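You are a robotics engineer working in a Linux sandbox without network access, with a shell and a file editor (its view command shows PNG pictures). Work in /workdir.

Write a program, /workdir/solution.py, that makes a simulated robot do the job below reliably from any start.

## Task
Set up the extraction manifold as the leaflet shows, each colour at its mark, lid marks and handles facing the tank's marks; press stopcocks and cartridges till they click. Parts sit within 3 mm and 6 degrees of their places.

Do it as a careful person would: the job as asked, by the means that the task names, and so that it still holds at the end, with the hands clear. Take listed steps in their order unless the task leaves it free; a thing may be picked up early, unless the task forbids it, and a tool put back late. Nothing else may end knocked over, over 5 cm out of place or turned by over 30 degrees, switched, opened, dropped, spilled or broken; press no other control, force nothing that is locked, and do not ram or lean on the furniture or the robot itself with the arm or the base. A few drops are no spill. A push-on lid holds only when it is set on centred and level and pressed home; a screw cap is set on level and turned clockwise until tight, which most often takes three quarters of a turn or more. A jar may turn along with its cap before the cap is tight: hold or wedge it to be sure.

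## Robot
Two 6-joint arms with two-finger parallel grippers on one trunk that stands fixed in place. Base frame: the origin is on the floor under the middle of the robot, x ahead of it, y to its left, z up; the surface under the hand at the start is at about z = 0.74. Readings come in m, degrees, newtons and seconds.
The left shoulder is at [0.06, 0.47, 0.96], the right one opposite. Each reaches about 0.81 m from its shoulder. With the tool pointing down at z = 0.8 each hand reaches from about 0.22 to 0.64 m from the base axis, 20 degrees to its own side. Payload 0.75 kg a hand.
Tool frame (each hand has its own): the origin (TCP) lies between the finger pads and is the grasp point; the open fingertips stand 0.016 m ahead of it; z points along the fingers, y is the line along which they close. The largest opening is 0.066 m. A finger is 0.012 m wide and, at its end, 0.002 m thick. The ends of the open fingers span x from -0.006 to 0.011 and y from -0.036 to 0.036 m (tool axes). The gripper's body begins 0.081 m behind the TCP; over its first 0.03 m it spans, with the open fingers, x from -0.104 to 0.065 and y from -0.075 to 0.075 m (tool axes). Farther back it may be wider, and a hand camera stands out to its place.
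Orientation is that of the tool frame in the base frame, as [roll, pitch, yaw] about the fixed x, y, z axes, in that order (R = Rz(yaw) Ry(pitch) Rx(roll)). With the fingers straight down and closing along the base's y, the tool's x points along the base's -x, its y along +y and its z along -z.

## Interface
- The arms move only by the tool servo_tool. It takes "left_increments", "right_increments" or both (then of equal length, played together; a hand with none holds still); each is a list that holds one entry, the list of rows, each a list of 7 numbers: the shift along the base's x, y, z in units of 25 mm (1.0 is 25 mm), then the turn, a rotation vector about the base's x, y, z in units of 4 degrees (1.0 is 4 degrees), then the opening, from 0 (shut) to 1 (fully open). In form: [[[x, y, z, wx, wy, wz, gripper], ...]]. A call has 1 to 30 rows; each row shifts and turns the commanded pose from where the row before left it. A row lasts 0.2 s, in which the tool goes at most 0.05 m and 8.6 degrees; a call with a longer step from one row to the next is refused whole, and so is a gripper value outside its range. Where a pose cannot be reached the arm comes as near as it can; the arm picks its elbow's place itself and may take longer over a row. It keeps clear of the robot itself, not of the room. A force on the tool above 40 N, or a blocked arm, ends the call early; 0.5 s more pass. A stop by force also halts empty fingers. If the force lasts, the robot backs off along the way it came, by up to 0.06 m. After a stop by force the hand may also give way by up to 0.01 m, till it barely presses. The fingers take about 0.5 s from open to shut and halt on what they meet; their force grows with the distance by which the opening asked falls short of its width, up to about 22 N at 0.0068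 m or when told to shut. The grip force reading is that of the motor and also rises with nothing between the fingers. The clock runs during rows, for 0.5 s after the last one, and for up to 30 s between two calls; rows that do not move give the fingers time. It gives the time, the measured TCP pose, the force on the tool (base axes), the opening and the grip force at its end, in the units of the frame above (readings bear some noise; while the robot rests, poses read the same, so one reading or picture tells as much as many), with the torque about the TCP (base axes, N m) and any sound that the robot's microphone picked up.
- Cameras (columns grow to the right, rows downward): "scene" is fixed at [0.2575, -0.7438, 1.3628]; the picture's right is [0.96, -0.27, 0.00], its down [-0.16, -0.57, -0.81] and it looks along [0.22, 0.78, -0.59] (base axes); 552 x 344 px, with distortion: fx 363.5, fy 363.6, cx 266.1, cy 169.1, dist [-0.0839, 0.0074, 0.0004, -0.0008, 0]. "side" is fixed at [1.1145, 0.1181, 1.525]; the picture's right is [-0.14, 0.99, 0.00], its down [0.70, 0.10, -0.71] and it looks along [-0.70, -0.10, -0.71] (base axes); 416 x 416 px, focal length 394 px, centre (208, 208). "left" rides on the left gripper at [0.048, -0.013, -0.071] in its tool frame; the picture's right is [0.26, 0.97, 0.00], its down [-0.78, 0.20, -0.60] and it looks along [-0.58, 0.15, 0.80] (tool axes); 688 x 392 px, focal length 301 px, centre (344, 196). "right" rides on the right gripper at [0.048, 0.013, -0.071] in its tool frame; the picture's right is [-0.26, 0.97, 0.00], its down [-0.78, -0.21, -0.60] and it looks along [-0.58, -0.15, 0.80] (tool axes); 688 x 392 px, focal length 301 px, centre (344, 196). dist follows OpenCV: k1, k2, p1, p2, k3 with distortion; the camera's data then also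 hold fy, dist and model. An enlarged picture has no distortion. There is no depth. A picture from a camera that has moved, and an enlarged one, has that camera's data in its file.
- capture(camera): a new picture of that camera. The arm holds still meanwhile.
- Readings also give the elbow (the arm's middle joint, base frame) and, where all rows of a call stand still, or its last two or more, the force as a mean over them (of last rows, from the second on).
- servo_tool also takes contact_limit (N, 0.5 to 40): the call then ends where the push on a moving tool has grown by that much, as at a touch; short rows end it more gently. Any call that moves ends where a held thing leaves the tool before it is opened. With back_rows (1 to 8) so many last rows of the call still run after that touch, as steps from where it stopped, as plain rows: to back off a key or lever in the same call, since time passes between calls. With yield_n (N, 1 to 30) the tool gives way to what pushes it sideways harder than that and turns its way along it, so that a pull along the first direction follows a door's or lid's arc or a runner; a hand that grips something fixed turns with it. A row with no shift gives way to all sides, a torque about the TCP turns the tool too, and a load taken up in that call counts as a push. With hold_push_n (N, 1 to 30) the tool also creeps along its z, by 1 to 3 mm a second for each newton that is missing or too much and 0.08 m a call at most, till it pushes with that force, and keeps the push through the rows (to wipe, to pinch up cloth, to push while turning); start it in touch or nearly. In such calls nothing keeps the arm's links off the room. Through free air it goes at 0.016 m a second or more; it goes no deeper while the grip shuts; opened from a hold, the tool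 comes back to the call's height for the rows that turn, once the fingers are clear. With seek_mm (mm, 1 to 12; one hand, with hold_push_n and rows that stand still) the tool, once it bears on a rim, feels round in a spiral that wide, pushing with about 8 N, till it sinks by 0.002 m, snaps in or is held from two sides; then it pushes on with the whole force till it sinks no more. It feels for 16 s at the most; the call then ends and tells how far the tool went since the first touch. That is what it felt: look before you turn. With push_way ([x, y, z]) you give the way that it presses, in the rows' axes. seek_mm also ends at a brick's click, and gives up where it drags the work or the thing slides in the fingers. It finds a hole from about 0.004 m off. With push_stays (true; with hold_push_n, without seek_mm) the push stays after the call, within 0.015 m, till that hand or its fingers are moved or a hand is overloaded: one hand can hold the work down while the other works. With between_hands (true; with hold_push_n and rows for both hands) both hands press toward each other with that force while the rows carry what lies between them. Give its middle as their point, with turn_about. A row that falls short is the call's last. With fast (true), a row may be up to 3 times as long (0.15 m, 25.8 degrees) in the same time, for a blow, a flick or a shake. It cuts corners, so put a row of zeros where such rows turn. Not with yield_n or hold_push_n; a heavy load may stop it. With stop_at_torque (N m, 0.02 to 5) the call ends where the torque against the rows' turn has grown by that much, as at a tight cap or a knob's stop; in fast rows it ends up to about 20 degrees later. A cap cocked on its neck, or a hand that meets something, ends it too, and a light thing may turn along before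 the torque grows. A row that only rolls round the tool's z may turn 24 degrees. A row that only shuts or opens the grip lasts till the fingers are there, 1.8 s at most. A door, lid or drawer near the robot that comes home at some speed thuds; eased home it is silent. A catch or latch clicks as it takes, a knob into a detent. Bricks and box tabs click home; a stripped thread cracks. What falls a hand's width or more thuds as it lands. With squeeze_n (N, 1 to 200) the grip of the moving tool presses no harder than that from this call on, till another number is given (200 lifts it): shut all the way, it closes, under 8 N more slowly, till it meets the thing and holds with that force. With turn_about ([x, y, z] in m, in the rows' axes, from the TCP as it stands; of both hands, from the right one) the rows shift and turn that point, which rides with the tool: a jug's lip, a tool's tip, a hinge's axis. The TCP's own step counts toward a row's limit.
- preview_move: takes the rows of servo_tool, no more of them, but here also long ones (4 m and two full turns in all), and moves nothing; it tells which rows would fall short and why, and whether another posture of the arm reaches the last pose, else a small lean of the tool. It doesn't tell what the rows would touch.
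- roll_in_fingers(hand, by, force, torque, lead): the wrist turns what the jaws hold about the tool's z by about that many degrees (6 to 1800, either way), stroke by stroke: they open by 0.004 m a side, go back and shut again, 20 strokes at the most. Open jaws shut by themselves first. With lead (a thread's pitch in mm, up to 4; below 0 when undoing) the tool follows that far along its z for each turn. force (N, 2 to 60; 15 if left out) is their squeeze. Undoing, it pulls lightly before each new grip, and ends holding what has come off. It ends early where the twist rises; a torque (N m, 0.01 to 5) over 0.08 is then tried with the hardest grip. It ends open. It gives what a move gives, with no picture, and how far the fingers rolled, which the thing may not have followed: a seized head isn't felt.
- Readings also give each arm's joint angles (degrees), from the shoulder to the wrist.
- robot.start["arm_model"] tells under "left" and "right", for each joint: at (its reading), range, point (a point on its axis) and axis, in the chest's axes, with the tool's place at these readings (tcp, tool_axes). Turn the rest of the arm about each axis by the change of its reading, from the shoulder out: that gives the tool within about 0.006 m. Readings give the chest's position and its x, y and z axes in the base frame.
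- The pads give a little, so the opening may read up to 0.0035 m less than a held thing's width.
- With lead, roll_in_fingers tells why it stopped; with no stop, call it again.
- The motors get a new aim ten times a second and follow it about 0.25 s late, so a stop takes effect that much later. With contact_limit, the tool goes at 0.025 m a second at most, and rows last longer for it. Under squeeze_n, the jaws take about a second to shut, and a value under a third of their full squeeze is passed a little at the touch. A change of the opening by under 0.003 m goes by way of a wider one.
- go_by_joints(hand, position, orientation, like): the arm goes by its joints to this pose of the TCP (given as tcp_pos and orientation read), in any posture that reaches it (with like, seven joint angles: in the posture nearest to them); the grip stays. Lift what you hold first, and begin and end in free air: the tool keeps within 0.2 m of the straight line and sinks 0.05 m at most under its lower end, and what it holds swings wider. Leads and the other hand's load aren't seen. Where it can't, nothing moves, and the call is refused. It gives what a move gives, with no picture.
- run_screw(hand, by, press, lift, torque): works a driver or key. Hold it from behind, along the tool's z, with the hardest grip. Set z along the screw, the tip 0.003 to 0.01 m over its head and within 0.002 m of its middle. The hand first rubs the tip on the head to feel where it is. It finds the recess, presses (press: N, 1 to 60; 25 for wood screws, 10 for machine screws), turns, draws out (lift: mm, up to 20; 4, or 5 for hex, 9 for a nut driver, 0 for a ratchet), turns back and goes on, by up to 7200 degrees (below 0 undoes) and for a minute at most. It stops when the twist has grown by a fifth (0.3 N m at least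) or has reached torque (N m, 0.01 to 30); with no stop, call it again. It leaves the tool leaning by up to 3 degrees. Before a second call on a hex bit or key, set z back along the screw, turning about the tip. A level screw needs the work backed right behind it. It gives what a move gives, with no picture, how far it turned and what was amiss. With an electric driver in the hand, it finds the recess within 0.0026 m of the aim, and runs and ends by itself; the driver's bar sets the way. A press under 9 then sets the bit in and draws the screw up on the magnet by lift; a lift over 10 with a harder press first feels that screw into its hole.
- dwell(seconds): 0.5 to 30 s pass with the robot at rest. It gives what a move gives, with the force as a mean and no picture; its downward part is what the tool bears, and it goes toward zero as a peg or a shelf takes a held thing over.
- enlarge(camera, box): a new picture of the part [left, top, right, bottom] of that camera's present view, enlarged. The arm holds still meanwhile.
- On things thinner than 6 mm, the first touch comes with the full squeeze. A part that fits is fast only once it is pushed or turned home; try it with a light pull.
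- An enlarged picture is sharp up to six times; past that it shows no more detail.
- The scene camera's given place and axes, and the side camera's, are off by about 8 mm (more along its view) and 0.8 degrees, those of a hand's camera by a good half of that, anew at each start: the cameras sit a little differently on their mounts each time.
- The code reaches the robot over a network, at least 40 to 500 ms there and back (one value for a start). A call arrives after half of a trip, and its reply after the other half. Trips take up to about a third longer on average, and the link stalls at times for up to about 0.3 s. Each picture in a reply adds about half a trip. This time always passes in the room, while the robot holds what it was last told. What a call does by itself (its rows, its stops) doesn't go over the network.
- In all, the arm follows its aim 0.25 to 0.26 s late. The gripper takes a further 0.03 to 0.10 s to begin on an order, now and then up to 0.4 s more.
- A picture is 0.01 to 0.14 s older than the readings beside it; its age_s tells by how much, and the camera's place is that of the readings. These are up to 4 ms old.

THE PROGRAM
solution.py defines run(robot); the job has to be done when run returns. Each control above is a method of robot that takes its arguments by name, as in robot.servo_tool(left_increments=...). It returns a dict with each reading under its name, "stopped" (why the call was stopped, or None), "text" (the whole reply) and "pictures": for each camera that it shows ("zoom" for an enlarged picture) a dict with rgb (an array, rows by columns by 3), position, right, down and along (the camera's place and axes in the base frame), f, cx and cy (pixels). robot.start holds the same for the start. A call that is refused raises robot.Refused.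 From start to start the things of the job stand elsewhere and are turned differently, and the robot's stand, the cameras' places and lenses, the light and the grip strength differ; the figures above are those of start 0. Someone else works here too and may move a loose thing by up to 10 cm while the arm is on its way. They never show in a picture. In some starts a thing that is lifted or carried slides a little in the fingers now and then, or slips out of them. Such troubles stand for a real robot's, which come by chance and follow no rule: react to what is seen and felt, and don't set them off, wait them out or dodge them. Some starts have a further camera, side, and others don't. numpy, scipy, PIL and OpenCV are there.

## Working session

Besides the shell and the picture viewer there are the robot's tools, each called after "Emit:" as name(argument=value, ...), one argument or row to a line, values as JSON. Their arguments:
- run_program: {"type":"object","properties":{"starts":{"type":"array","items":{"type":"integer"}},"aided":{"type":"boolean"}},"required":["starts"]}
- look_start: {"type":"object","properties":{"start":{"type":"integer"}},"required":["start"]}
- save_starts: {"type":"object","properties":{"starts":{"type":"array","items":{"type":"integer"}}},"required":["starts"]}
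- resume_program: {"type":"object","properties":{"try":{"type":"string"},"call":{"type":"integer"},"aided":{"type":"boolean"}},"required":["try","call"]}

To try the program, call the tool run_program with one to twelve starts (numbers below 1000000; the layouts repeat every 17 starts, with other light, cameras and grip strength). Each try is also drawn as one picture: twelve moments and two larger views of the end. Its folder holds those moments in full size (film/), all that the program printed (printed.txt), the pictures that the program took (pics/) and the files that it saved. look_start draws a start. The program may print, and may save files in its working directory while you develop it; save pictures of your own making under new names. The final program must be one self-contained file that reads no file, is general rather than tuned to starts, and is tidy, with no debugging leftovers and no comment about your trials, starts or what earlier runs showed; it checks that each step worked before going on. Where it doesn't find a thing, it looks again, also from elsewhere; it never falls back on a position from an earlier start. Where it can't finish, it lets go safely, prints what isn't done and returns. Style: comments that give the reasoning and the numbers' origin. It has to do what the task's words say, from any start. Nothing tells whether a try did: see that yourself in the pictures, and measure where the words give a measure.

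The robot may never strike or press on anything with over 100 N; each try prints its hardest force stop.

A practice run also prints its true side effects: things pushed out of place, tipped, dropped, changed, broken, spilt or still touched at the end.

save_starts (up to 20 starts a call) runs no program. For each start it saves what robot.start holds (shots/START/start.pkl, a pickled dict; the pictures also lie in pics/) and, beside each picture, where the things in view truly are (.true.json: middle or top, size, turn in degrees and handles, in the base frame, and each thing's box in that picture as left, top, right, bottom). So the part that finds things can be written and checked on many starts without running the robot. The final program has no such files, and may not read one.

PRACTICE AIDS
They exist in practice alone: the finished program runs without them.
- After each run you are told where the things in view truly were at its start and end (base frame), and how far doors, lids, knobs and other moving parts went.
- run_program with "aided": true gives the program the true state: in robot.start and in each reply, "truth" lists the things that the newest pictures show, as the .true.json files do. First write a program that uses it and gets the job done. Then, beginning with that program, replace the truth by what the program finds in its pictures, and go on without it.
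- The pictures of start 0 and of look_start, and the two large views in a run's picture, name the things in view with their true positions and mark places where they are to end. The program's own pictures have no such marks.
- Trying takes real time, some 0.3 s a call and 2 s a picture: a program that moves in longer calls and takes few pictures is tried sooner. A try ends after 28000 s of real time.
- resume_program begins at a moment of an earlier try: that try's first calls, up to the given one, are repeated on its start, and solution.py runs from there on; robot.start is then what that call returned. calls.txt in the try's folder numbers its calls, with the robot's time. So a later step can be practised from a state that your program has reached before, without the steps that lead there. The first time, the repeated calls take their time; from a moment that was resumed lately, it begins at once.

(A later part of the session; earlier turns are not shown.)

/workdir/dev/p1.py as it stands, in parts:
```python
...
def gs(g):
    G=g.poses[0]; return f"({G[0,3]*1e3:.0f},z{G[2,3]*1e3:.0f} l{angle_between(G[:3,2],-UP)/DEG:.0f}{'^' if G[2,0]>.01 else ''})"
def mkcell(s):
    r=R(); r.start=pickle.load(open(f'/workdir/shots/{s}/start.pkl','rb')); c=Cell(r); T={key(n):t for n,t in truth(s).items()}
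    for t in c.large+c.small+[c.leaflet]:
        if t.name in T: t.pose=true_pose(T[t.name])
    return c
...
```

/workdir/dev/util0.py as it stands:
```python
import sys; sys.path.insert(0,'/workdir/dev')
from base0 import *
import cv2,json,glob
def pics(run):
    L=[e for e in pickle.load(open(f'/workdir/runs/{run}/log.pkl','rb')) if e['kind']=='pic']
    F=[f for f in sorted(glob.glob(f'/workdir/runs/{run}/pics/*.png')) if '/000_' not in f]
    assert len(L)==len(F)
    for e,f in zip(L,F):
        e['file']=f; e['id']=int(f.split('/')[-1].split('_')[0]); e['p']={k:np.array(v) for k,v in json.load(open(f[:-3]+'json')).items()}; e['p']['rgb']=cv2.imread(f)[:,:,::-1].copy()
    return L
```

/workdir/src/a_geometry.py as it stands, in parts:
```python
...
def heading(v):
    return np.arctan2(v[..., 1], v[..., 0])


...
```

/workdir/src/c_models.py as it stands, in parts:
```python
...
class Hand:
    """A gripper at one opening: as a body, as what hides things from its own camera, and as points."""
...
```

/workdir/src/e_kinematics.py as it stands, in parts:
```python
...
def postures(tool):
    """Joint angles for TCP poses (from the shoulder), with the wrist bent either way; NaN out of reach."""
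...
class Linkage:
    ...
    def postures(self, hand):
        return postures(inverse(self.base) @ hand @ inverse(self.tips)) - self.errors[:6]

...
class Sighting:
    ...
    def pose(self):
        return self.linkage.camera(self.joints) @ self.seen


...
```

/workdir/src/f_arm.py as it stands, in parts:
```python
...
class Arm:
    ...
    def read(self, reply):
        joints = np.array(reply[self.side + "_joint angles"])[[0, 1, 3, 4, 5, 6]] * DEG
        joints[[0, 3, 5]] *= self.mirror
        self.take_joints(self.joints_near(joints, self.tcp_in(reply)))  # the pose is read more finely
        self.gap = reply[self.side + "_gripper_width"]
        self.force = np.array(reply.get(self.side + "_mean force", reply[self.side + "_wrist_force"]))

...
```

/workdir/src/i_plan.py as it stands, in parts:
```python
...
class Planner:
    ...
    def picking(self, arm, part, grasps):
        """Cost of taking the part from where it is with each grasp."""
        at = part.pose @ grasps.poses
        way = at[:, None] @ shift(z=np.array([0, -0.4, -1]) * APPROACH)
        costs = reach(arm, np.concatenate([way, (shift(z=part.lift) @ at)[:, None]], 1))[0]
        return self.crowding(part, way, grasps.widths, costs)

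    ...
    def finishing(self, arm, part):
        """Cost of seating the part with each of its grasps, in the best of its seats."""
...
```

```bash
cd /workdir; cat src/i_plan.py src/j_parts.py; cat dev/p1.py; cat dev/v1.py
```

```text
# ------------------------------------------------------------------------------------------
# Choosing grasps. A part must be taken as it lies and set down upright, far from the shoulders,
# so one grasp seldom serves for both. Then it goes from hand to hand, once or twice.
# ------------------------------------------------------------------------------------------

APPROACH = 45 * MM  # the straight last stretch toward a grasp
HANDOVER_COST = 1.5
AROUND = 24         # grasps round an axis, 15 degrees apart


def strain(value, easy, impossible):
    """A cost: none while the value is easy, up to 1 at the impossible, and infinite beyond."""
    share = np.nan_to_num((easy - value) / (easy - impossible), nan=2)
    return np.where(share > 1, np.inf, np.maximum(share, 0) ** 2)


def reach(arm, hands):
    """Cost of passing a few hand poses (the last stack axis) in one posture, and the joints at the first."""
    q = arm.linkage.postures(hands)
    margin = np.minimum(q - JOINT_RANGE[0], JOINT_RANGE[1] - q).min(-1)
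    # A nearly straight elbow or wrist needs large joint moves for small corrections.
    cost = (strain(margin / DEG, 18, 4) + strain(q[..., 2] / DEG, 50, 26) + strain(np.abs(q[..., 4]) / DEG, 22, 7)
            + 0.08 * (q[..., 3] ** 2 + 0.5 * q[..., 5] ** 2)).max(-2)
    cost += strain(np.ptp(q, axis=-3).max(-1) / DEG, 30, 70)
    best = cost.argmin(-1)[..., None, None]
    return cost.min(-1), np.take_along_axis(q[..., 0, :, :], best, -2)[..., 0, :]


class Grasps:
    """Hand poses in a part's frame, each with the width gripped and a cost."""

    def __init__(self, poses, widths, costs):
        self.poses = poses.reshape(-1, 4, 4)
        self.widths, self.costs = [np.broadcast_to(v, poses.shape[:-2]).ravel() for v in (widths, costs)]

    def __add__(self, other):
        return Grasps(*[np.concatenate(pair) for pair in zip(vars(self).values(), vars(other).values())])

    def __getitem__(self, index):
        return Grasps(self.poses[index], self.widths[index], self.costs[index])

    def plus(self, costs):
        return Grasps(self.poses, self.widths, self.costs + costs)

    def cheapest(self, count):
        order = np.argsort(self.costs, kind="stable")[:count]
        return self[order[np.isfinite(self.costs[order])]]


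def round_grasps(x, height, width, leans, cost=0.0, deep=4, around=np.arange(AROUND) * 360 / AROUND):
    """Grasps across an upright cylinder (mm). Lean 0 comes from above, 90 from the side; the hand's
    camera may be on either side, and the fingertips reach deep beyond the axis."""
    lean, flip, side = np.meshgrid(leans, [0, 180], around, indexing="ij")
    poses = (shift(x * MM, 0, height * MM) @ turn(2, side * DEG) @ turn(1, (180 - lean) * DEG)
             @ turn(2, flip * DEG) @ shift(z=deep * MM))
    return Grasps(poses, width * MM, cost(lean, flip) if callable(cost) else cost)


class Relay:
    """The ways to pass a part from grasps of one arm to grasps of the other. costs begins as a
    hopeful guess from reach alone; check() works one pair out in full."""
    TURNS = Rotation.random(500, random_state=0).as_matrix()

    def __init__(self, cell, part, giver, given, taken):
        self.cell, self.part, self.arms, self.sets = cell, part, (giver, cell.other(giver)), (given, taken)
        self.sites = shift(np.resize([0.36, 0.44], len(self.TURNS)), 0, 1.0 + part.shape.radius / 2)
        self.sites[:, :3, :3] = self.TURNS
        self.sites = self.sites @ shift(*-part.shape.middle)
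        self.reaches = [reach(arm, (self.sites @ grasps.poses[:, None])[:, :, None])[0].astype(np.float32)
                        for arm, grasps in zip(self.arms, self.sets)]
        facing = angle_between(given.poses[:, None, :3, 2], taken.poses[:, :3, 2]) / DEG
        along = np.abs(given.poses[:, None, :3, 3] - taken.poses[:, :3, 3]).max(-1)
        self.fixed = given.costs[:, None] + taken.costs + strain(facing, 110, 55) + strain(along, 12 * MM, 6 * MM)
        self.costs = self.fixed + [(row + self.reaches[1]).min(1) for row in self.reaches[0]]
        self.checked = {}

    def check(self, i, j):
        pair = self.sets[0][i], self.sets[1][j]
        between = inverse(pair[0].poses[0]) @ pair[1].poses[0]
        spare, backs = 2 * self.part.spare, shift(z=np.array([0, -0.2, -0.5]) * APPROACH)
        room = ROOMY
        for holder, mover, pose in ((pair[0], pair[1], between), (pair[1], pair[0], inverse(between))):
            still = [(Hand.at(holder.widths[0]).body, np.eye(4))]
            for gap, poses in ((mover.widths[0], pose[None]), (mover.widths[0] + spare, pose @ backs)):
                hand = Hand.at(gap)
                if room > 0:
                    room = min(room, self.cell.room(carry(poses, hand.points), hand.radii, still, bench=False).min())
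        cost, site = self.fixed[i, j] + 2 * strain(room, 5 * MM, 1 * MM), None
        if np.isfinite(cost):
            sites = self.sites[np.argsort(self.reaches[0][i] + self.reaches[1][j])[:6]]
            extra = np.zeros(len(sites))
            for arm, grasp in zip(self.arms, pair):
                hands, hand = (sites @ grasp.poses[0])[:, None] @ shift(z=[-APPROACH, 0]), Hand.at(WIDE_OPEN / 2)
                room = self.cell.room(carry(hands, hand.points[::5]), hand.radii[::5], self.cell.obstacles([self.part]))
                extra += reach(arm, hands)[0] + strain(room.min(1), ROOMY, ROOMY / 2)
            cost, site = cost + extra.min(), sites[extra.argmin()]
        self.costs[i, j], self.checked[i, j] = cost, site


class Plan:
    """How a part gets to its seat: the first grasp and, unless that will do, the next hand's and where they meet."""

    def __init__(self, cost=np.inf, arm=None, grasp=None, next_grasp=None, site=None):
        self.cost, self.arm, self.grasp, self.next_grasp, self.site = cost, arm, grasp, next_grasp, site


class Planner:
    def __init__(self, cell):
        self.cell = cell

    def crowding(self, part, hands, widths, costs):
        """The costs with what it adds that the opened hand comes near other things at these poses."""
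        costs, obstacles = costs.copy(), self.cell.obstacles([part])
        for width in np.unique(widths):
            hand = Hand.at(min(width + 2 * part.spare, WIDE_OPEN))
            room = np.full(len(costs), ROOMY)
            for k in range(hands.shape[1]):
                open_ = np.flatnonzero((widths == width) & np.isfinite(costs) & (room > 0))
                for some in np.array_split(open_, len(open_) // 60 + 1) if len(open_) else ():
                    room[some] = np.minimum(room[some], self.cell.room(carry(hands[some, k], hand.points), hand.radii, obstacles))
            costs += 2 * strain(room, 5 * MM, 0.5 * MM)
        return costs

    def picking(self, arm, part, grasps):
        """Cost of taking the part from where it is with each grasp."""
        at = part.pose @ grasps.poses
        way = at[:, None] @ shift(z=np.array([0, -0.4, -1]) * APPROACH)
        costs = reach(arm, np.concatenate([way, (shift(z=part.lift) @ at)[:, None]], 1))[0]
        return self.crowding(part, way, grasps.widths, costs)

    def placing(self, arm, part, at, widths):
        """Cost of seating the part with the hand ending at each of these poses in the frame of its base."""
        way = part.base.pose @ shift(z=np.array([0, 0.15, 0.4, 1]) * part.hover) @ at[:, None]
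        return self.crowding(part, way[:, :3], np.broadcast_to(widths, len(at)), reach(arm, way)[0])

    def finishing(self, arm, part):
        """Cost of seating the part with each of its grasps, in the best of its seats."""
        grasps = part.grasps
        seats = part.seats[::AROUND] if part.round else part.seats
        penalties = part.seat_costs[::AROUND] if part.round else part.seat_costs
        usable = np.flatnonzero(np.isfinite(part.seating(grasps.poses)))
        costs = np.full(len(grasps.costs), np.inf)
        costs[usable] = np.min([self.placing(arm, part, seat @ grasps.poses[usable], grasps.widths[usable]) + penalty
                                for seat, penalty in zip(seats, penalties)], 0)
        if part.round:
            costs = np.repeat(costs.reshape(-1, AROUND).min(1), AROUND)
        return costs + part.seating(grasps.poses)

    def seat_for(self, arm, part):
        """The best seat for the part as the arm holds it, and its cost."""
        grasp = inverse(arm.in_hand)
        costs = self.placing(arm, part, part.seats @ grasp, arm.gap) + part.seat_costs + part.seating(grasp)
        return part.seats[costs.argmin()], costs.min()

    def relayed(self, part, arm, sets):
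        """The best plan through these sets of grasps, held by the arm and the other one in turn."""
        if not all(len(grasps.costs) for grasps in sets):
            return Plan()
        relays = [Relay(self.cell, part, giver, given, taken)
                  for giver, given, taken in zip((arm, self.cell.other(arm)), sets, sets[1:])]
        best = Plan()
        for count in range(2500):
            totals = relays[0].costs.min(0) + (relays[1].costs.min(1) if len(relays) > 1 else 0)
            j = totals.argmin()
            if totals[j] + HANDOVER_COST * len(relays) >= best.cost or (count > 300 and best.arm):
                break
            pairs = [(relays[0].costs[:, j].argmin(), j)] + [(j, relay.costs[j].argmin()) for relay in relays[1:]]
            for relay, pair in zip(relays, pairs):
                if pair not in relay.checked:
                    relay.check(*pair)
            cost = sum(relay.costs[pair] for relay, pair in zip(relays, pairs)) + HANDOVER_COST * len(relays)
            if cost < best.cost:
                best = Plan(cost - 1e-6, arm, sets[0][pairs[0][0]], sets[1][j], relays[0].checked[pairs[0]])
        return best

    def plan(self, part):
        cell, grasps = self.cell, part.grasps
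        ends = {arm: grasps.plus(self.finishing(arm, part)) for arm in cell.arms}
        holder = next((arm for arm in cell.arms if arm.load is part), None)
        if holder:
            starts = {holder: Grasps(inverse(holder.in_hand), holder.gap, 0.0)}
            # A little keener on the grasp in hand than on a fresh one, so that it isn't passed to and fro.
            plans = [Plan(self.seat_for(holder, part)[1] - 1, holder, starts[holder])]
        else:
            pickings = {arm: self.picking(arm, part, grasps) for arm in cell.arms}
            starts = {arm: grasps.plus(costs).cheapest(120) for arm, costs in pickings.items()}
            direct = {arm: ends[arm].plus(costs).cheapest(1) for arm, costs in pickings.items()}
            plans = [Plan()] + [Plan(best.costs[0], arm, best) for arm, best in direct.items() if len(best.costs)]
        middles = grasps.plus(cell.random.uniform(0, 0.5, len(grasps.costs))).cheapest(150)
        for handovers, (arm, start) in itertools.product((1, 2), starts.items()):
            last = ends[cell.other(arm) if handovers == 1 else arm].cheapest(250)
            least = np.min(start.costs, initial=np.inf) + np.min(last.costs, initial=np.inf) + HANDOVER_COST * handovers
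            if part.light and least + 0.7 * handovers < min(plan.cost for plan in plans):
                plans.append(self.relayed(part, arm, [start] + [middles] * (handovers - 1) + [last]))
        return min(plans, key=lambda plan: plan.cost)


class Part(Thing):
    """A thing to be set into its base. seats are its right poses there, in the base's frame."""
    light = True     # may go from hand to hand
    round = False    # any turn about its axis will do
    plugs = False    # is pressed till it clicks
    spare = 5 * MM   # how far the open fingers stand off it
    lift = 40 * MM   # raises it clear of where it was

    def __init__(self, name, shape, base, seat, grasps, mouth, hover, spins=(0,), drops=(0,)):
        """mouth: how far (mm) above its seat it begins to enter; hover: where it is clear of all;
        drops: heights from which it may be let slide down, where the fingers cannot follow."""
        super().__init__(name, shape)
        self.base, self.mouth, self.hover = base, mouth * MM, hover * MM
        spins = np.arange(AROUND) * 360 / AROUND if self.round else spins
        drop, spin = [v.ravel() for v in np.meshgrid(drops, spins, indexing="ij")]
        self.seat = shift(seat[0] * MM, 0, seat[1] * MM)
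        self.seats = shift(z=drop * MM) @ self.seat @ turn(2, spin * DEG)
        self.seat_costs = (drop / 14) ** 2
        fouls = [Cell.room(carry(pose, Hand.at(width + 3 * MM).points[::2]), 0, [(shape, np.eye(4))], bench=False)
                 for pose, width in zip(grasps.poses, grasps.widths)]
        self.grasps = grasps.plus(np.where(np.array(fouls) < 0.5 * MM, np.inf, 0))

    def seating(self, grasps):
        """What it costs to seat it with these grasps, apart from reach and room."""
        return strain(angle_between(grasps[..., :3, 2], -UP) / DEG, 0, 110)


class Rack(Part):
    light, spare, lift = False, 2.5 * MM, 100 * MM

    def __init__(self, tank):
        first, second = [round_grasps(x, POST_TOP - 8, 12, range(0, 70, 10)) for x in span(2 * POST_X)]
        super().__init__("rack", rack_shape(), tank, (0, TANK_FLOOR), first + second, TANK_RIM - TANK_FLOOR,
                         TANK_RIM - TANK_FLOOR + 25, spins=(0, 180), drops=(0, 6, 12, 18, 25))


class Lid(Part):
    light, lift = False, 70 * MM

    def __init__(self, tank):
        grasps = round_grasps(0, LID_TOP - 3, 60, range(0, 70, 10), around=(0, 180))
        for x in (-20, 20):
            grasps += round_grasps(x, PORT_TOP - 3, 11.5, range(0, 70, 10), 1.0, deep=1)
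        super().__init__("lid", lid_shape(), tank, (0, TANK_RIM - LID_UNDERSIDE), grasps, LID_UNDERSIDE, 45)


class Tube(Part):
    round, spare, lift = True, 3.5 * MM, 90 * MM

    def __init__(self, colour, rack):
        grasps = round_grasps(0, 75, 16, range(0, 100, 10)) + round_grasps(0, 50, 16, range(45, 130, 15))
        super().__init__(COLOURS[colour] + " tube", tube_shape(colour), rack, (SEATS[colour], RACK_FLOOR), grasps,
                         RACK_DECK - RACK_FLOOR, 115, drops=(0, 6, 12, 18, 25, 32))


class Stopcock(Part):
    plugs = True

    def __init__(self, colour, lid):
        grasps = round_grasps(0, 26, 12, range(0, 130, 15)) + round_grasps(0, 11, 13, range(60, 190, 15))
        super().__init__(COLOURS[colour] + " stopcock", stopcock_shape(colour), lid, (SEATS[colour], PORT_TOP - TIP),
                         grasps, TIP, 45)


class Cartridge(Part):
    round = plugs = True

    def __init__(self, colour, lid):
        grasps = round_grasps(0, 22, 16, range(45, 140, 15)) + round_grasps(0, 52, 16, range(45, 140, 15), 0.5)
        super().__init__(COLOURS[colour] + " cartridge", cartridge_shape(colour), lid,
                         (SEATS[colour], PORT_TOP + STOPCOCK_TOP - 2 * TIP), grasps, TIP, 45)


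from v1 import *
class R: pass
def key(n):
    w=n.split(); return ' '.join(w[-2:]) if 'board' in n else (w[0]+' '+w[-1] if w[0] in CN else w[-1])
def gs(g):
    G=g.poses[0]; return f"({G[0,3]*1e3:.0f},z{G[2,3]*1e3:.0f} l{angle_between(G[:3,2],-UP)/DEG:.0f}{'^' if G[2,0]>.01 else ''})"
def mkcell(s):
    r=R(); r.start=pickle.load(open(f'/workdir/shots/{s}/start.pkl','rb')); c=Cell(r); T={key(n):t for n,t in truth(s).items()}
    for t in c.large+c.small+[c.leaflet]:
        if t.name in T: t.pose=true_pose(T[t.name])
    return c
if __name__=='__main__':
  for s in map(int,sys.argv[1:]):
    t0=time.time(); c=mkcell(s); P=Planner(c); out=[]
    if s==5: c.tank.pose=shift(.649,.065,.74)@turn(2,-90*DEG)
    for p in [c.rack]+c.tubes+[c.lid]+c.stopcocks+c.cartridges:
        pl=P.plan(p); out.append(f"{p.name.split()[-1][:2]}:{pl.cost:.1f}"+(pl.arm.side[0].upper()+gs(pl.grasp)+(gs(pl.next_grasp) if pl.next_grasp else '') if pl.arm else ''))
        p.pose=p.base.pose@p.seat
    print(s,f'{time.time()-t0:.0f}s',' '.join(out),flush=True)
import sys; sys.path.insert(0,'/workdir/dev')
import util0, base0, json, glob, pickle, time, os
for f in sorted(glob.glob('/workdir/src/*.py')): exec(compile(open(f).read(),f,'exec'))
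np.set_printoptions(precision=2,suppress=True,linewidth=170)
U=np.array([MM]*3+[DEG]*3)
def campose(p):
    T=np.eye(4); u,_,V=np.linalg.svd(np.c_[p['right'],p['down'],p['along']]); T[:3,:3]=u@V; T[:3,3]=p['position']; return T
CN={v:k for k,v in COLOURS.items()}
def shape_of(n):
    w=n.split()
    if 'tank' in n: return tank_shape()
    if 'leaflet' in n: return leaflet_shape()
    if 'rack' in n: return rack_shape()
    if 'lid' in n: return lid_shape()
    if 'tube board' in n: return tube_board_shape()
    if 'board' in n: return cartridge_board_shape()
    return dict(tube=tube_shape,stopcock=stopcock_shape,cartridge=cartridge_shape)[w[-1]](CN[w[0]])
_S={}
def true_pose(t):
    n=t['name']
    if n not in _S: _S[n]=shape_of(n)
    return shift(*t['centre'])@turn(2,t['yaw']*DEG)@turn(0,t.get('tilt',0)*DEG)@shift(*-_S[n].middle)
def truth(s): return pickle.load(open('/workdir/dev/truth.pkl','rb'))[s%17]
def draw(view,items,sc=1.0,col=(255,0,255)):
    im=cv2.resize(np.clip(view.image,0,255).astype(np.uint8)[:,:,::-1].copy(),None,fx=sc,fy=sc,interpolation=cv2.INTER_AREA if sc<1 else cv2.INTER_CUBIC)
    for shape,pose in items:
        for u in Outline(view,shape,pose).pixels: cv2.circle(im,tuple((((u+.5)*sc-.5)*8).astype(int)),9,col,-1,cv2.LINE_AA,3)
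    return im
def label(im,t):
    cv2.putText(im,str(t),(3,13),0,.45,(0,0,0),3); cv2.putText(im,str(t),(3,13),0,.45,(0,255,255),1); return im
def grid(ims,cols,f='/tmp/a.png'):
    h=max(i.shape[0] for i in ims); w=max(i.shape[1] for i in ims); W=np.zeros((h*-(-len(ims)//cols),w*cols,3),np.uint8)
    for k,i in enumerate(ims): W[k//cols*h:k//cols*h+i.shape[0],k%cols*w:k%cols*w+i.shape[1]]=i
    cv2.imwrite(f,W)
```

```bash
cd /workdir; cat dev/g8.py; cat dev/e4.py; cat dev/util0.py; cat mont.py; ls runs/007_start2 runs/007_start2/pics | head -70
```

```text
from v1 import *
class Th:
    def __init__(s,t): s.name=t['name']; s.shape=shape_of(s.name); s.true=true_pose(t); s.pose=s.true.copy(); s.flat='board' in s.name or 'tank' in s.name
    def resting(s):
        p=shift(*s.pose[:2,3],BENCH if s.flat else BENCH+.004)@turn(2,heading(s.pose[:3,0]))
        return p,(belief(1e3,.3,.1,1e3) if s.flat else belief(1e3,5,3,1e3))
for r in sorted(glob.glob('/workdir/runs/007_*')):
    s=int(r.split('start')[1]); L=util0.pics(r.split('/')[-1]); T=truth(s)
    for e in L: T.update({t['name']:t for t in e.get('truth',[]) if t['name'] not in T})
    things=[Th(t) for n,t in T.items() if n.split()[0] not in CN and t.get('tilt',0)<1 and 'leaflet' not in n]; K={}; SS=[]; ALL=[]
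    for h in('left','right'):
        E=[e for e in L if e['cam']==h]; e=E[1]
        mount=inverse(base0.rd(e['state'],h))@campose(e['p']); v=View(e['p'],inverse(FINGERTIPS)@mount); S=Shape(finger_solids(e['state'][h+'_gripper_width'],1))
        P,m=slide(v,S,np.eye(4),.012,.0005,False); f=refine([v],S,P,belief(5,8,.3,.3),2*MM); f=refine([v],S,f.pose,belief(5,8,.3,.3),1*MM,np.eye(4))
        K[h]=k=Linkage(shift(*base0.SH[h]),inverse(f.pose)@v.pose)
        for e in E:
            q=nearest_posture(postures(inverse(k.shoulder)@campose(e['p'])@inverse(mount)),base0.rq(e['state'],h))
            ALL.append((h,q,e['file'],e['box'],e['state'][h+'_gripper_width']))
            if e['box'] is not None: continue
            for t in things:
                v=View(e['p'],k.camera(q),screens=[(Hand.at(0).screen,k.hand(q))]+[(o.shape,o.pose) for o in things if o is not t])
                if not v.within(v.project(carry(t.true,t.shape.middle))[0],-80): continue
                Q,m=slide(v,t.shape,t.true,.04,.002,level=False); v.screens=v.screens[:1]+[(o.shape,Q@inverse(t.true)@o.pose) for o in things if o is not t]; f=refine([v],t.shape,Q,belief(15,15,3,3),4*MM); f=refine([v],t.shape,f.pose,belief(15,15,3,3),3*MM)
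                if f.merit>.55 and f.count>60: SS.append(Sighting(k,q,v.pose,t,f))
    calibrate(list(K.values()),SS)
    print(s,[sum(x.linkage is k for x in SS) for k in K.values()],'chi',np.median([(lambda m:m@x.information@m)(step_between(x.pose(),x.thing.pose)) for x in SS]).round(1),' '.join(f"{t.name.split()[-2][:4]}{(step_between(t.true,t.pose)/U)[[0,1,2,5]].round(1)}" for t in things), K['right'].errors[:6]/DEG)
    pickle.dump(dict(K={h:(k.lens,k.errors) for h,k in K.items()},ALL=ALL),open(f'/workdir/dev/cal{s}.pkl','wb'))
SURVEY=[((.27,-.30,1.08),0,0,0),((.50,-.33,1.06),0,5,0),((.52,-.24,1.02),-95,0,0),((.45,-.14,1.04),90,0,0),((.52,-.18,1.0),100,35,0),((.33,-.05,1.0),10,25,0),((.42,0,1.02),50,55,130)]
def run(robot):
    b=B(robot); T={t['name']:np.array(t['centre']) for t in robot.start['truth']}; t0=time.time()
    rng=np.random.default_rng(1)
    def sp(h,k):
        s=1 if h=='right' else -1; p,az,ti,ro=SURVEY[k]; return ik(h,pose(tool(az*s,ti,ro*s),np.array(p)*[1,s,1]))
    try:
        for h in SH: b.jmove(h,sp(h,0))
        for h in SH:
            done=set()
            for g in (1,.4):
                b.shift(h,[0,0,0],g=g); cx=344+(-28 if h=='left' else 28)*0; w=125 if g==1 else 70
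                b.pic(h,[cx-w,150-w*.57,cx+w,150+w*.57])
            for k in range(len(SURVEY)):
                b.jmove(h,sp(h,k),hold=1,g=0); P=b.pic(h); T.update({t['name']:np.array(t['centre']) for t in b.log[-1].get('truth',[])})
                if h=='right' and k<4:
                    for n in T:
                        u,z=proj(P,T[n])
                        if 'stopcock' in n and n not in done and 20<u[0]<668 and 15<u[1]<135+.5*abs(u[0]-344):
                            done.add(n); u=np.clip(u,[58,33],[630,359]); b.pic(h,[u[0]-57,u[1]-32.5,u[0]+57,u[1]+32.5])
            b.jmove(h,sp(h,0))
        print('survey',b.last['time'],time.time()-t0)
        h='right'; band=np.array([.33,.85,.4,.25,.25,.25])*D
        for p,az,ti in (((.45,-.1,.9),40,10),((.4,-.05,1.05),70,95)):
            X=pose(tool(az,ti),p); q=ik(h,X,np.array([0,0,1,0,-1 if ti>90 else 1,0]))
            if ti<90:
                r=robot.go_by_joints(hand=h,position=list(p),orientation=Rot.from_matrix(X[:3,:3]).as_euler('xyz',degrees=True).tolist(),like=np.insert(q/D,2,0).tolist()); b.last=r; b.cmd[h]=X; b.note('gbj',r); print(r['time'],r['text'][-300:])
            else: b.jmove(h,q)
            print(q/D,rq(b.last,h)/D)
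            for mode in ('over','centre','dither'):
                for i in range(6):
                    Y=X.copy(); Y[:3,3]+=rng.normal(0,.008,3); qt=ik(h,Y,q); s=np.sign(qt-q); mid=(q+qt)/2
                    qs=[mid+band*s,qt+band*s,qt+band*s]
                    if mode=='centre': qs+=[qt+band*s,qt]
                    if mode=='dither': qs=[mid+band*s]+[qt+band*s*a for a in (1.4,1.4,-1.3,-1.3,1.15,1.15,-1,-1,.85,.85,-.6,0)]
                    b.path(h,[fk(h,x) for x in qs]); b.log[-1].update(mode=mode,qt=qt,s=s,q0=q); q=qt
        b.jmove(h,sp(h,0)); print(sp(h,0)/D,rq(b.last,h)/D)
    finally: b.save(); print(b.last['time'],time.time()-t0)
import sys; sys.path.insert(0,'/workdir/dev')
from base0 import *
import cv2,json,glob
def pics(run):
    L=[e for e in pickle.load(open(f'/workdir/runs/{run}/log.pkl','rb')) if e['kind']=='pic']
    F=[f for f in sorted(glob.glob(f'/workdir/runs/{run}/pics/*.png')) if '/000_' not in f]
    assert len(L)==len(F)
    for e,f in zip(L,F):
        e['file']=f; e['id']=int(f.split('/')[-1].split('_')[0]); e['p']={k:np.array(v) for k,v in json.load(open(f[:-3]+'json')).items()}; e['p']['rgb']=cv2.imread(f)[:,:,::-1].copy()
    return L
import sys
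from PIL import Image, ImageDraw
# usage: mont.py cols scale files...
cols=int(sys.argv[1]); sc=float(sys.argv[2]); fs=sys.argv[3:]
ims=[Image.open(f).convert('RGB') for f in fs]
ims=[i.resize((int(i.width*sc),int(i.height*sc)),Image.LANCZOS) for i in ims]
w=max(i.width for i in ims);h=max(i.height for i in ims)
W=Image.new('RGB',(w*cols,h*((len(ims)+cols-1)//cols)))
for k,i in enumerate(ims):
    ImageDraw.Draw(i).text((2,2),fs[k].split('/')[-1][:-4],fill=(255,0,255))
    W.paste(i,((k%cols)*w,(k//cols)*h))
W.save('/tmp/a.png')
runs/007_start2:
calls.txt
film
film.png
log.pkl
pics
printed.txt
solution.py

runs/007_start2/pics:
000_left.json
000_left.png
000_right.json
000_right.png
000_scene.json
000_scene.png
000_side.json
000_side.png
005_zoom.json
005_zoom.png
007_zoom.json
007_zoom.png
009_left.json
009_left.png
012_left.json
012_left.png
015_left.json
015_left.png
018_left.json
018_left.png
021_left.json
021_left.png
025_left.json
025_left.png
028_left.json
028_left.png
033_zoom.json
033_zoom.png
035_zoom.json
035_zoom.png
038_right.json
038_right.png
039_zoom.json
039_zoom.png
040_zoom.json
040_zoom.png
041_zoom.json
041_zoom.png
042_zoom.json
042_zoom.png
045_right.json
045_right.png
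048_right.json
048_right.png
051_right.json
051_right.png
054_right.json
054_right.png
058_right.json
058_right.png
061_right.json
061_right.png
```

View /workdir/start0/pics/000_scene.png

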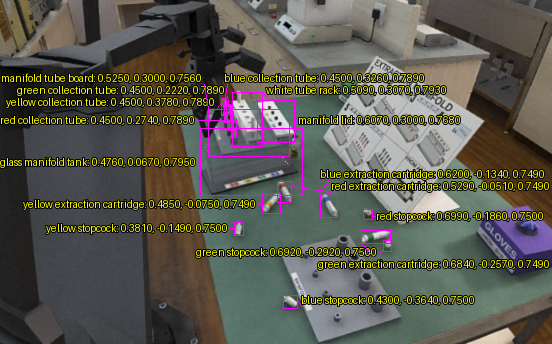

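View /workdir/start0/pics/000_side.png

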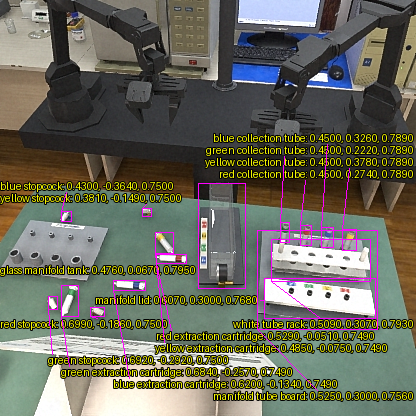

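```bash
cd /workdir/dev; cat > p2.py <<'E'
from p1 import *
s=int(sys.argv[1]); c=mkcell(s); P=Planner(c)
print('tank',c.tank.pose[:3,3],heading(c.tank.pose[:3,0])/DEG)
for p in [c.rack]+c.tubes+[c.lid]+c.stopcocks+c.cartridges:
    g=p.grasps
    if any(a in p.name for a in sys.argv[2:]):
        o=f'{p.name} ok {np.isfinite(g.costs).sum()}/{len(g.costs)}'
        for a in c.arms:
            f=P.finishing(a,p)+g.costs; k=P.picking(a,p,g)+g.costs
            o+=f' | {a.side} fin {np.isfinite(f).sum()} {f.min():.1f}{gs(g[f.argmin()])} pick {np.isfinite(k).sum()} {k.min():.1f}{gs(g[k.argmin()])}'
        print(o)
    p.pose=p.base.pose@p.seat
E
python3 p2.py 0 rack tube cart; python3 p2.py 3 rack tube; python3 - <<'E'
from p1 import *
for s in range(17):
    c=mkcell(s); print(s,*[f"{t.name.split()[0]} {t.pose[:2,3]} {heading(t.pose[:3,0])/DEG:.0f};" for t in c.large])
E
```

```text
tank [0.46 0.06 0.74] 8.0
rack ok 668/672 | left fin 4 nan(-94,z78 l0) pick 478 nan(-95,z79 l40) | right fin 0 nan(-94,z78 l0) pick 0 nan(-94,z78 l0)
red tube ok 768/768 | left fin 48 nan(1,z71 l10) pick 305 nan(-1,z72 l40^) | right fin 0 nan(0,z71 l0) pick 0 nan(0,z71 l0)
yellow tube ok 768/768 | left fin 48 nan(1,z71 l10) pick 388 nan(-2,z73 l60) | right fin 0 nan(0,z71 l0) pick 0 nan(0,z71 l0)
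green tube ok 768/768 | left fin 0 nan(0,z71 l0) pick 309 nan(-2,z72 l40) | right fin 0 nan(0,z71 l0) pick 0 nan(0,z71 l0)
blue tube ok 768/768 | left fin 0 nan(0,z71 l0) pick 431 nan(-2,z72 l50) | right fin 0 nan(0,z71 l0) pick 0 nan(0,z71 l0)
red cartridge ok 672/672 | left fin 0 nan(3,z19 l45) pick 0 nan(3,z19 l45) | right fin 0 nan(3,z19 l45) pick 9 nan(3,z19 l45)
yellow cartridge ok 672/672 | left fin 0 nan(3,z19 l45) pick 0 nan(3,z19 l45) | right fin 0 nan(3,z19 l45) pick 13 nan(2,z20 l60)
green cartridge ok 672/672 | left fin 0 nan(3,z19 l45) pick 0 nan(3,z19 l45) | right fin 0 nan(3,z19 l45) pick 6 nan(3,z19 l45)
blue cartridge ok 672/672 | left fin 0 nan(3,z19 l45) pick 0 nan(3,z19 l45) | right fin 0 nan(3,z19 l45) pick 2 nan(3,z19 l45)
tank [ 0.57 -0.03  0.74] -90.0
rack ok 668/672 | left fin 0 nan(-94,z78 l0) pick 274 nan(-95,z78 l20^) | right fin 0 nan(-94,z78 l0) pick 216 nan(-94,z78 l0)
red tube ok 768/768 | left fin 0 nan(0,z71 l0) pick 304 nan(-2,z72 l40) | right fin 0 nan(0,z71 l0) pick 0 nan(0,z71 l0)
yellow tube ok 768/768 | left fin 0 nan(0,z71 l0) pick 386 nan(-2,z72 l50) | right fin 0 nan(0,z71 l0) pick 0 nan(0,z71 l0)
green tube ok 768/768 | left fin 0 nan(0,z71 l0) pick 323 nan(-2,z72 l30) | right fin 0 nan(0,z71 l0) pick 10 nan(0,z71 l0)
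blue tube ok 768/768 | left fin 0 nan(0,z71 l0) pick 417 nan(-3,z72 l50) | right fin 0 nan(0,z71 l0) pick 0 nan(0,z71 l0)
0 tank [0.46 0.06] 8; lid [0.61 0.3 ] -90; rack [0.51 0.31] -89; tube [0.53 0.3 ] -90; cartridge [ 0.54 -0.35] -89;
1 tank [ 0.47 -0.  ] -77; lid [0.51 0.3 ] -90; rack [0.42 0.3 ] -90; tube [0.42 0.3 ] -90; cartridge [ 0.43 -0.32] -95;
2 tank [ 0.51 -0.04] -94; lid [0.56 0.25] -90; rack [0.33 0.32] -86; tube [0.47 0.25] -90; cartridge [ 0.48 -0.35] -92;
3 tank [ 0.57 -0.03] -90; lid [0.61 0.25] -90; rack [0.45 0.02] -79; tube [0.53 0.25] -90; cartridge [ 0.53 -0.36] -90;
4 tank [0.42 0.08] 6; lid [0.56 0.35] -90; rack [0.32 0.35] 92; tube [0.47 0.35] -90; cartridge [ 0.47 -0.26] -90;
5 tank [0.59 0.06] -97; lid [0.61 0.35] -90; rack [0.53 0.35] -90; tube [0.53 0.35] -90; cartridge [ 0.52 -0.26] -90;
6 tank [0.42 0.01] -13; lid [0.51 0.3 ] -90; rack [0.42 0.3 ] -90; tube [0.42 0.3 ] -90; cartridge [ 0.42 -0.31] -90;
7 tank [ 0.41 -0.04] -88; lid [0.56 0.25] -90; rack [0.45 0.31] -91; tube [0.47 0.25] -90; cartridge [ 0.49 -0.4 ] -87;
8 tank [ 0.41 -0.09] -21; lid [0.56 0.25] -90; rack [0.47 0.25] -90; tube [0.47 0.25] -90; cartridge [ 0.47 -0.36] -90;
9 tank [0.53 0.05] -84; lid [0.56 0.35] -90; rack [0.38 0.08] 69; tube [0.47 0.35] -90; cartridge [ 0.47 -0.26] -90;
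10 tank [0.36 0.05] -68; lid [0.46 0.35] -90; rack [0.38 0.35] -90; tube [0.38 0.35] -90; cartridge [ 0.38 -0.26] -90;
11 tank [0.61 0.11] -84; lid [0.61 0.4 ] -90; rack [0.53 0.4 ] -90; tube [0.53 0.4 ] -90; cartridge [ 0.53 -0.21] -90;
12 tank [0.47 0.03] 107; lid [0.51 0.35] -90; rack [0.42 0.38] 97; tube [0.42 0.35] -90; cartridge [ 0.42 -0.26] -90;
13 tank [0.45 0.05] 167; lid [0.56 0.35] -90; rack [0.49 0.4 ] -90; tube [0.47 0.35] -90; cartridge [ 0.47 -0.26] -90;
14 tank [ 0.55 -0.02] -86; lid [0.34 0.03] 94; rack [0.47 0.3 ] -90; tube [0.47 0.3 ] -90; cartridge [ 0.47 -0.31] -90;
15 tank [ 0.57 -0.08] 88; lid [0.56 0.25] -90; rack [0.47 0.26] 87; tube [0.47 0.25] -90; cartridge [ 0.51 -0.36] -85;
16 tank [0.35 0.01] -101; lid [0.51 0.3 ] -90; rack [0.42 0.3 ] -90; tube [0.42 0.3 ] -90; cartridge [ 0.42 -0.31] -90;
```

```bash
cd /workdir; python3 - <<'E'
import re
s=open('src/i_plan.py').read()
s=s.replace("""    q = arm.linkage.postures(hands)
    margin""","""    q = np.nan_to_num(arm.linkage.postures(hands), nan=np.pi)
    margin""")
open('src/i_plan.py','w').write(s)
E
cd dev; (python3 p1.py 0 1 2 3 4 5 6 7 8 > /tmp/o1 & python3 p1.py 9 10 11 12 13 14 15 16 > /tmp/o2; wait); cat /tmp/o1 /tmp/o2
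```

```text
0 54s ra:0.2L(-94,z78 l0) tu:0.0L(-0,z71 l0) tu:0.0L(0,z71 l10) tu:0.2L(0,z71 l10) tu:0.5L(0,z71 l20) li:0.6L(1,z26 l10) st:inf st:1.9R(1,z13 l120^)(2,z23 l30^) st:2.5R(-1,z14 l150)(1,z23 l30) st:2.0R(-0,z13 l120)(3,z23 l45^) ca:2.8R(-0,z23 l105) ca:1.0R(-0,z21 l75^) ca:1.4R(-0,z50 l60^) ca:5.2R(-1,z53 l105)
1 73s ra:0.2L(-94,z78 l0) tu:0.3L(0,z71 l10) tu:1.2L(0,z71 l20) tu:1.8L(1,z72 l30) tu:2.5L(2,z72 l40) li:0.6L(1,z26 l20) st:2.0R(-0,z13 l120^)(2,z23 l30^) st:inf st:3.5R(-0,z11 l90)(2,z23 l30) st:2.1R(1,z13 l120^)(2,z23 l45) ca:0.7R(-0,z21 l75) ca:0.9R(1,z22 l90) ca:0.7R(-0,z21 l75) ca:0.8R(-0,z22 l90)
2 49s ra:1.8L(-92,z79 l30) tu:1.6L(2,z72 l30) tu:2.5L(-2,z72 l40) tu:2.6L(-2,z48 l60^)(1,z71 l20) tu:2.6L(2,z48 l60)(-1,z72 l30) li:1.2L(-20,z37 l30) st:2.1R(-0,z13 l120^)(3,z23 l45^) st:2.3L(-1,z14 l150)(-3,z23 l45^) st:2.1R(1,z13 l120^)(2,z23 l45) st:inf ca:1.0R(-0,z21 l75) ca:0.8R(-0,z22 l90) ca:0.6R(-0,z20 l60^) ca:0.7R(-0,z21 l75)
3 38s ra:1.1R(95,z79 l30) tu:2.5L(-2,z72 l40) tu:3.7L(2,z72 l40) tu:3.2L(1,z49 l75)(-2,z72 l40) tu:2.5L(1,z49 l75)(-1,z72 l30) li:1.3L(-20,z37 l40) st:2.4R(-1,z13 l120^)(3,z23 l45^) st:2.1R(1,z13 l120^)(2,z23 l45) st:2.8R(1,z12 l105^)(2,z24 l60) st:4.5R(-0,z27 l105)(0,z14 l150^) ca:inf ca:0.9R(-0,z21 l75) ca:2.3R(2,z22 l90^) ca:2.5R(-0,z50 l60)
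4 82s ra:0.2L(94,z78 l0) tu:0.0L(-0,z71 l0) tu:0.0L(-0,z71 l0) tu:0.0L(0,z71 l10) tu:0.1L(0,z71 l10) li:0.5L(0,z26 l0) st:1.8R(1,z12 l105^)(0,z22 l0) st:2.3R(2,z12 l105^)(-0,z22 l0) st:1.8R(1,z12 l105)(0,z22 l0) st:2.4R(-1,z11 l90^)(2,z23 l30) ca:0.9R(-0,z21 l75^) ca:0.9R(-0,z21 l75) ca:0.6R(-0,z20 l60) ca:0.7R(-0,z21 l75)
5 33s ra:2.6L(-92,z79 l40) tu:2.1L(2,z72 l40) tu:3.1L(3,z72 l50) tu:3.8L(2,z72 l50) tu:4.8L(1,z73 l60) li:1.4L(-20,z37 l40) st:2.3R(-0,z13 l120^)(3,z24 l60^) st:3.1R(-0,z11 l90^)(1,z23 l45) st:2.9R(0,z15 l165^)(1,z24 l60) st:2.4R(2,z13 l120^)(2,z24 l60) ca:3.0R(-0,z53 l105)(1,z20 l60^) ca:inf ca:2.5R(-0,z21 l75) ca:1.3R(-0,z21 l75^)
6 74s ra:0.1L(-94,z78 l0) tu:0.0L(-0,z71 l0) tu:0.1L(0,z71 l10) tu:0.5L(1,z71 l20) tu:1.8L(-1,z72 l30^) li:0.5L(1,z26 l10) st:1.9R(-0,z12 l105^)(-0,z22 l0) st:2.0R(-0,z13 l120^)(-0,z22 l15) st:2.2R(-1,z14 l135^)(2,z23 l30) st:2.1R(-0,z14 l135)(3,z23 l45^) ca:0.9R(-0,z21 l75) ca:0.8R(-0,z21 l75) ca:1.6R(-0,z49 l45) ca:0.9R(-0,z21 l75)
7 87s ra:0.3L(-94,z78 l0) tu:0.2L(0,z71 l10) tu:1.1L(1,z71 l20) tu:1.8L(1,z72 l30) tu:2.5L(-2,z72 l40) li:0.6L(1,z26 l20) st:2.0R(1,z12 l105)(-0,z22 l15) st:2.2R(-1,z14 l135^)(2,z23 l30) st:2.0R(-0,z13 l120^)(2,z23 l30) st:4.1R(1,z12 l105)(3,z23 l45) ca:1.6R(-0,z21 l75) ca:0.8R(-0,z22 l90) ca:1.0R(-0,z22 l90^) ca:0.8R(-0,z21 l75)
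8 45s ra:0.6L(-93,z78 l20) tu:1.1L(2,z72 l30) tu:2.1L(2,z72 l30) tu:2.3L(-2,z48 l60^)(1,z71 l20) tu:2.6L(2,z48 l60)(-1,z72 l30) li:0.8L(3,z27 l40) st:2.0R(-0,z13 l120)(3,z23 l45^) st:0.2R(1,z22 l15^) st:2.1R(-0,z13 l120^)(3,z23 l45^) st:2.2R(-1,z13 l120)(2,z23 l45) ca:2.3R(-0,z20 l60) ca:1.0R(-0,z22 l90) ca:0.9R(-0,z22 l90) ca:0.9R(-0,z21 l75)
9 50s ra:0.3L(93,z78 l10) tu:0.3L(1,z71 l20) tu:0.8L(0,z71 l20) tu:1.8L(2,z72 l40) tu:2.8L(-2,z72 l40) li:0.7L(2,z26 l30) st:4.9R(1,z9 l60^)(-1,z23 l45) st:2.9R(-0,z23 l30^)(0,z10 l75^) st:2.2R(-1,z13 l120^)(3,z23 l45^) st:2.0R(-0,z13 l120)(3,z23 l45^) ca:0.9R(-0,z21 l75) ca:1.0R(-0,z21 l75) ca:0.9R(-0,z21 l75) ca:0.8R(-0,z21 l75)
10 105s ra:0.1L(-94,z78 l0) tu:0.1L(-0,z71 l0) tu:0.1L(0,z71 l0) tu:0.1L(-0,z71 l0) tu:0.4L(0,z71 l10) li:0.5L(-1,z26 l10^) st:1.9R(-1,z12 l105)(0,z22 l0) st:3.3R(-0,z23 l30)(0,z10 l75) st:0.3R(-2,z23 l30^) st:2.1R(-0,z11 l90)(0,z22 l15) ca:1.0R(-0,z22 l90) ca:0.8R(-0,z21 l75) ca:0.7R(-0,z21 l75) ca:1.3L(-0,z22 l90)
11 34s ra:1.0L(-95,z79 l30) tu:0.8L(0,z71 l20) tu:1.5L(-1,z72 l30) tu:2.3L(2,z72 l40) tu:3.4L(3,z72 l40) li:1.1L(-20,z37 l30) st:2.4R(-0,z14 l150)(3,z23 l45^) st:2.0R(-0,z13 l120)(3,z23 l45^) st:5.1L(1,z12 l105^)(-3,z25 l75) st:3.1R(1,z14 l150^)(2,z23 l45) ca:2.2R(-0,z22 l90)(-2,z49 l45) ca:1.2L(-0,z50 l60^) ca:2.3R(-0,z52 l90^) ca:inf
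12 63s ra:0.1L(94,z78 l0) tu:2.0L(-1,z72 l30^) tu:1.5L(1,z71 l20) tu:0.6L(1,z71 l20) tu:0.1L(0,z71 l10) li:0.6L(-1,z26 l20) st:0.6R(-0,z10 l75) st:1.5L(-0,z10 l75^) st:0.1R(1,z23 l30) st:1.1R(-0,z10 l75) ca:0.8R(-0,z21 l75) ca:0.8R(-0,z21 l75) ca:0.9R(-0,z22 l90) ca:1.2R(-0,z50 l60)
13 76s ra:0.2L(-94,z78 l0) tu:1.7L(-1,z71 l20^) tu:0.4L(0,z71 l20) tu:0.1L(0,z71 l10) tu:0.0L(0,z71 l0) li:0.6L(-1,z26 l10) st:0.2R(-1,z23 l45) st:1.9R(-1,z12 l105)(-2,z23 l30) st:0.3R(1,z23 l30^) st:2.7R(1,z14 l135^)(1,z22 l15^) ca:0.6R(-0,z19 l45^) ca:2.7R(1,z52 l90) ca:1.0R(-0,z21 l75) ca:0.7R(-0,z22 l90)
14 49s ra:1.5L(-92,z79 l30) tu:1.9L(-2,z72 l40) tu:2.8L(-2,z72 l40) tu:3.2L(2,z48 l60)(-1,z72 l40) tu:2.7L(1,z48 l60)(-1,z72 l30) li:inf st:3.0R(-0,z23 l30^)(0,z10 l75^) st:2.2R(1,z14 l135^)(2,z23 l45) st:2.0R(1,z13 l120^)(2,z23 l45) st:2.0L(-0,z12 l105^)(-3,z23 l45^) ca:0.8R(-0,z21 l75) ca:0.9R(-0,z21 l75) ca:0.7R(-0,z21 l75) ca:0.8R(-0,z22 l90)
15 42s ra:2.9L(92,z79 l40) tu:2.6L(2,z48 l60)(-1,z72 l30) tu:2.6L(3,z49 l75)(-2,z72 l30) tu:2.8R(-3,z72 l50) tu:3.7L(2,z72 l50) li:inf st:2.2R(3,z23 l45) st:1.3R(-0,z10 l75^) st:2.3R(1,z14 l150)(-3,z24 l60) st:1.2R(1,z10 l75^) ca:1.2R(-0,z22 l90^) ca:0.9R(-1,z21 l75^) ca:0.9R(-0,z21 l75) ca:0.6R(-0,z20 l60)
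16 101s ra:0.1L(-94,z78 l0) tu:0.0L(-0,z71 l0) tu:0.0L(0,z71 l0) tu:0.0L(0,z71 l10) tu:0.4L(1,z71 l20) li:0.5L(0,z26 l0) st:2.1R(-0,z13 l120^)(2,z23 l30^) st:1.8R(-0,z12 l105^)(0,z22 l0) st:2.0R(-1,z13 l120^)(2,z23 l30^) st:1.9R(-1,z11 l90)(0,z22 l15) ca:1.1L(-0,z20 l60^) ca:2.2R(-0,z50 l60^) ca:0.9R(-0,z21 l75) ca:0.8R(-0,z21 l75)
```

```bash
cd /workdir/dev; OMP_NUM_THREADS=1 OPENBLAS_NUM_THREADS=1 python3 -m cProfile -s cumtime p1.py 7 | cut -c1-150 | sed -n '1,40p'; python3 - <<'E'
from p1 import *
print(len(Hand.at(.02).points))
E
python3 p2.py 0 'red stop'; python3 p2.py 1 'yellow stop';python3 p2.py 2 'blue stop'; python3 p2.py 3 'red cart';python3 p2.py 5 'yellow cart'; python3 p2.py 11 'blue cart'; python3 p2.py 14 lid; python3 p2.py 15 lid
```

```text
7 29s ra:0.3L(-94,z78 l0) tu:0.2L(0,z71 l10) tu:1.1L(1,z71 l20) tu:1.8L(1,z72 l30) tu:2.5L(-2,z72 l40) li:0.6L(1,z26 l20) st:2.0R(1,z12 l105)(-0,z22 l
         3199483 function calls (3184765 primitive calls) in 29.529 seconds

   Ordered by: cumulative time

   ncalls  tottime  percall  cumtime  percall filename:lineno(function)
    389/1    0.004    0.000   29.529   29.529 {built-in method builtins.exec}
        1    0.001    0.001   29.529   29.529 p1.py:1(<module>)
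       14    0.002    0.000   25.067    1.790 i_plan.py:176(plan)
    13187    5.444    0.000   23.899    0.002 g_cell.py:55(room)
      114    0.293    0.003   21.984    0.193 i_plan.py:111(crowding)
       28    0.009    0.000   19.675    0.703 i_plan.py:136(finishing)
       86    0.016    0.000   19.652    0.229 i_plan.py:131(placing)
    18557   11.136    0.001   14.383    0.001 b_shapes.py:132(distances)
    70116    4.028    0.000    4.114    0.000 a_geometry.py:47(carry)
        1    0.000    0.000    3.886    3.886 p1.py:7(mkcell)
        1    0.000    0.000    3.820    3.820 g_cell.py:26(__init__)
       14    0.055    0.004    3.739    0.267 j_parts.py:9(__init__)
   305532    3.621    0.000    3.621    0.000 {method 'reduce' of 'numpy.ufunc' objects}
       28    0.008    0.000    2.778    0.099 i_plan.py:124(picking)
        5    0.009    0.002    2.600    0.520 i_plan.py:155(relayed)
   139013    0.104    0.000    2.141    0.000 {method 'max' of 'numpy.ndarray' objects}
   139013    0.057    0.000    2.037    0.000 _methods.py:41(_amax)
      482    0.039    0.000    1.961    0.004 i_plan.py:77(check)
       56    0.003    0.000    1.467    0.026 __init__.py:1(<module>)
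    89050    0.065    0.000    1.265    0.000 {method 'all' of 'numpy.ndarray' objects}
        4    0.000    0.000    1.246    0.311 j_parts.py:59(__init__)
    89062    0.039    0.000    1.200    0.000 _methods.py:66(_all)
      538    0.080    0.000    1.200    0.002 i_plan.py:17(reach)
        4    0.000    0.000    1.081    0.270 j_parts.py:68(__init__)
        4    0.000    0.000    0.846    0.211 j_parts.py:50(__init__)
    37544    0.088    0.000    0.821    0.000 numeric.py:680(flatnonzero)
    93775    0.082    0.000    0.704    0.000 fromnumeric.py:51(_wrapfunc)
      538    0.116    0.000    0.682    0.001 e_kinematics.py:76(postures)
        5    0.032    0.006    0.618    0.124 i_plan.py:64(__init__)
    37544    0.024    0.000    0.617    0.000 fromnumeric.py:2018(nonzero)
    13187    0.599    0.000    0.599    0.000 {built-in method numpy.ascontiguousarray}
    473/1    0.003    0.000    0.574    0.574 <frozen importlib._bootstrap>:1349(_find_and_load)
    472/1    0.002    0.000    0.574    0.574 <frozen importlib._bootstrap>:1304(_find_and_load_unlocked)
    451/1    0.002    0.000    0.574    0.574 <frozen importlib._bootstrap>:911(_load_unlocked)
2284
tank [0.46 0.06 0.74] 8.0
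red stopcock ok 470/864 | left fin 201 0.0(0,z22 l0) pick 0 inf(0,z22 l0) | right fin 80 0.1(1,z23 l30) pick 0 inf(0,z22 l0)
tank [ 0.47 -0.    0.74] -77.0
yellow stopcock ok 470/864 | left fin 74 0.1(2,z23 l30) pick 0 inf(0,z22 l0) | right fin 69 0.1(-1,z23 l30) pick 0 inf(0,z22 l0)
tank [ 0.51 -0.04  0.74] -94.0
blue stopcock ok 470/864 | left fin 13 0.5(2,z24 l60) pick 0 inf(0,z22 l0) | right fin 114 0.0(-1,z22 l15) pick 0 inf(0,z22 l0)
tank [ 0.57 -0.03  0.74] -90.0
red cartridge ok 672/672 | left fin 480 0.2(2,z19 l45) pick 0 inf(3,z19 l45) | right fin 456 0.2(2,z19 l45) pick 0 inf(3,z19 l45)
tank [0.59 0.06 0.74] -97.0
yellow cartridge ok 672/672 | left fin 480 0.3(2,z19 l45) pick 0 inf(3,z19 l45) | right fin 264 0.7(3,z20 l60) pick 0 inf(3,z19 l45)
tank [0.61 0.11 0.74] -84.0
blue cartridge ok 672/672 | left fin 432 0.6(3,z20 l60^) pick 0 inf(3,z19 l45) | right fin 312 0.7(3,z20 l60) pick 0 inf(3,z19 l45)
tank [ 0.55 -0.02  0.74] -86.0
lid ok 630/700 | left fin 57 1.1(3,z27 l50^) pick 411 0.0(0,z26 l0) | right fin 82 1.1(20,z37 l30) pick 296 0.0(1,z26 l10)
tank [ 0.57 -0.08  0.74] 88.0
lid ok 630/700 | left fin 10 1.3(19,z37 l50) pick 418 0.1(-0,z26 l0) | right fin 122 0.7(3,z27 l40) pick 0 inf(0,z26 l0)
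```

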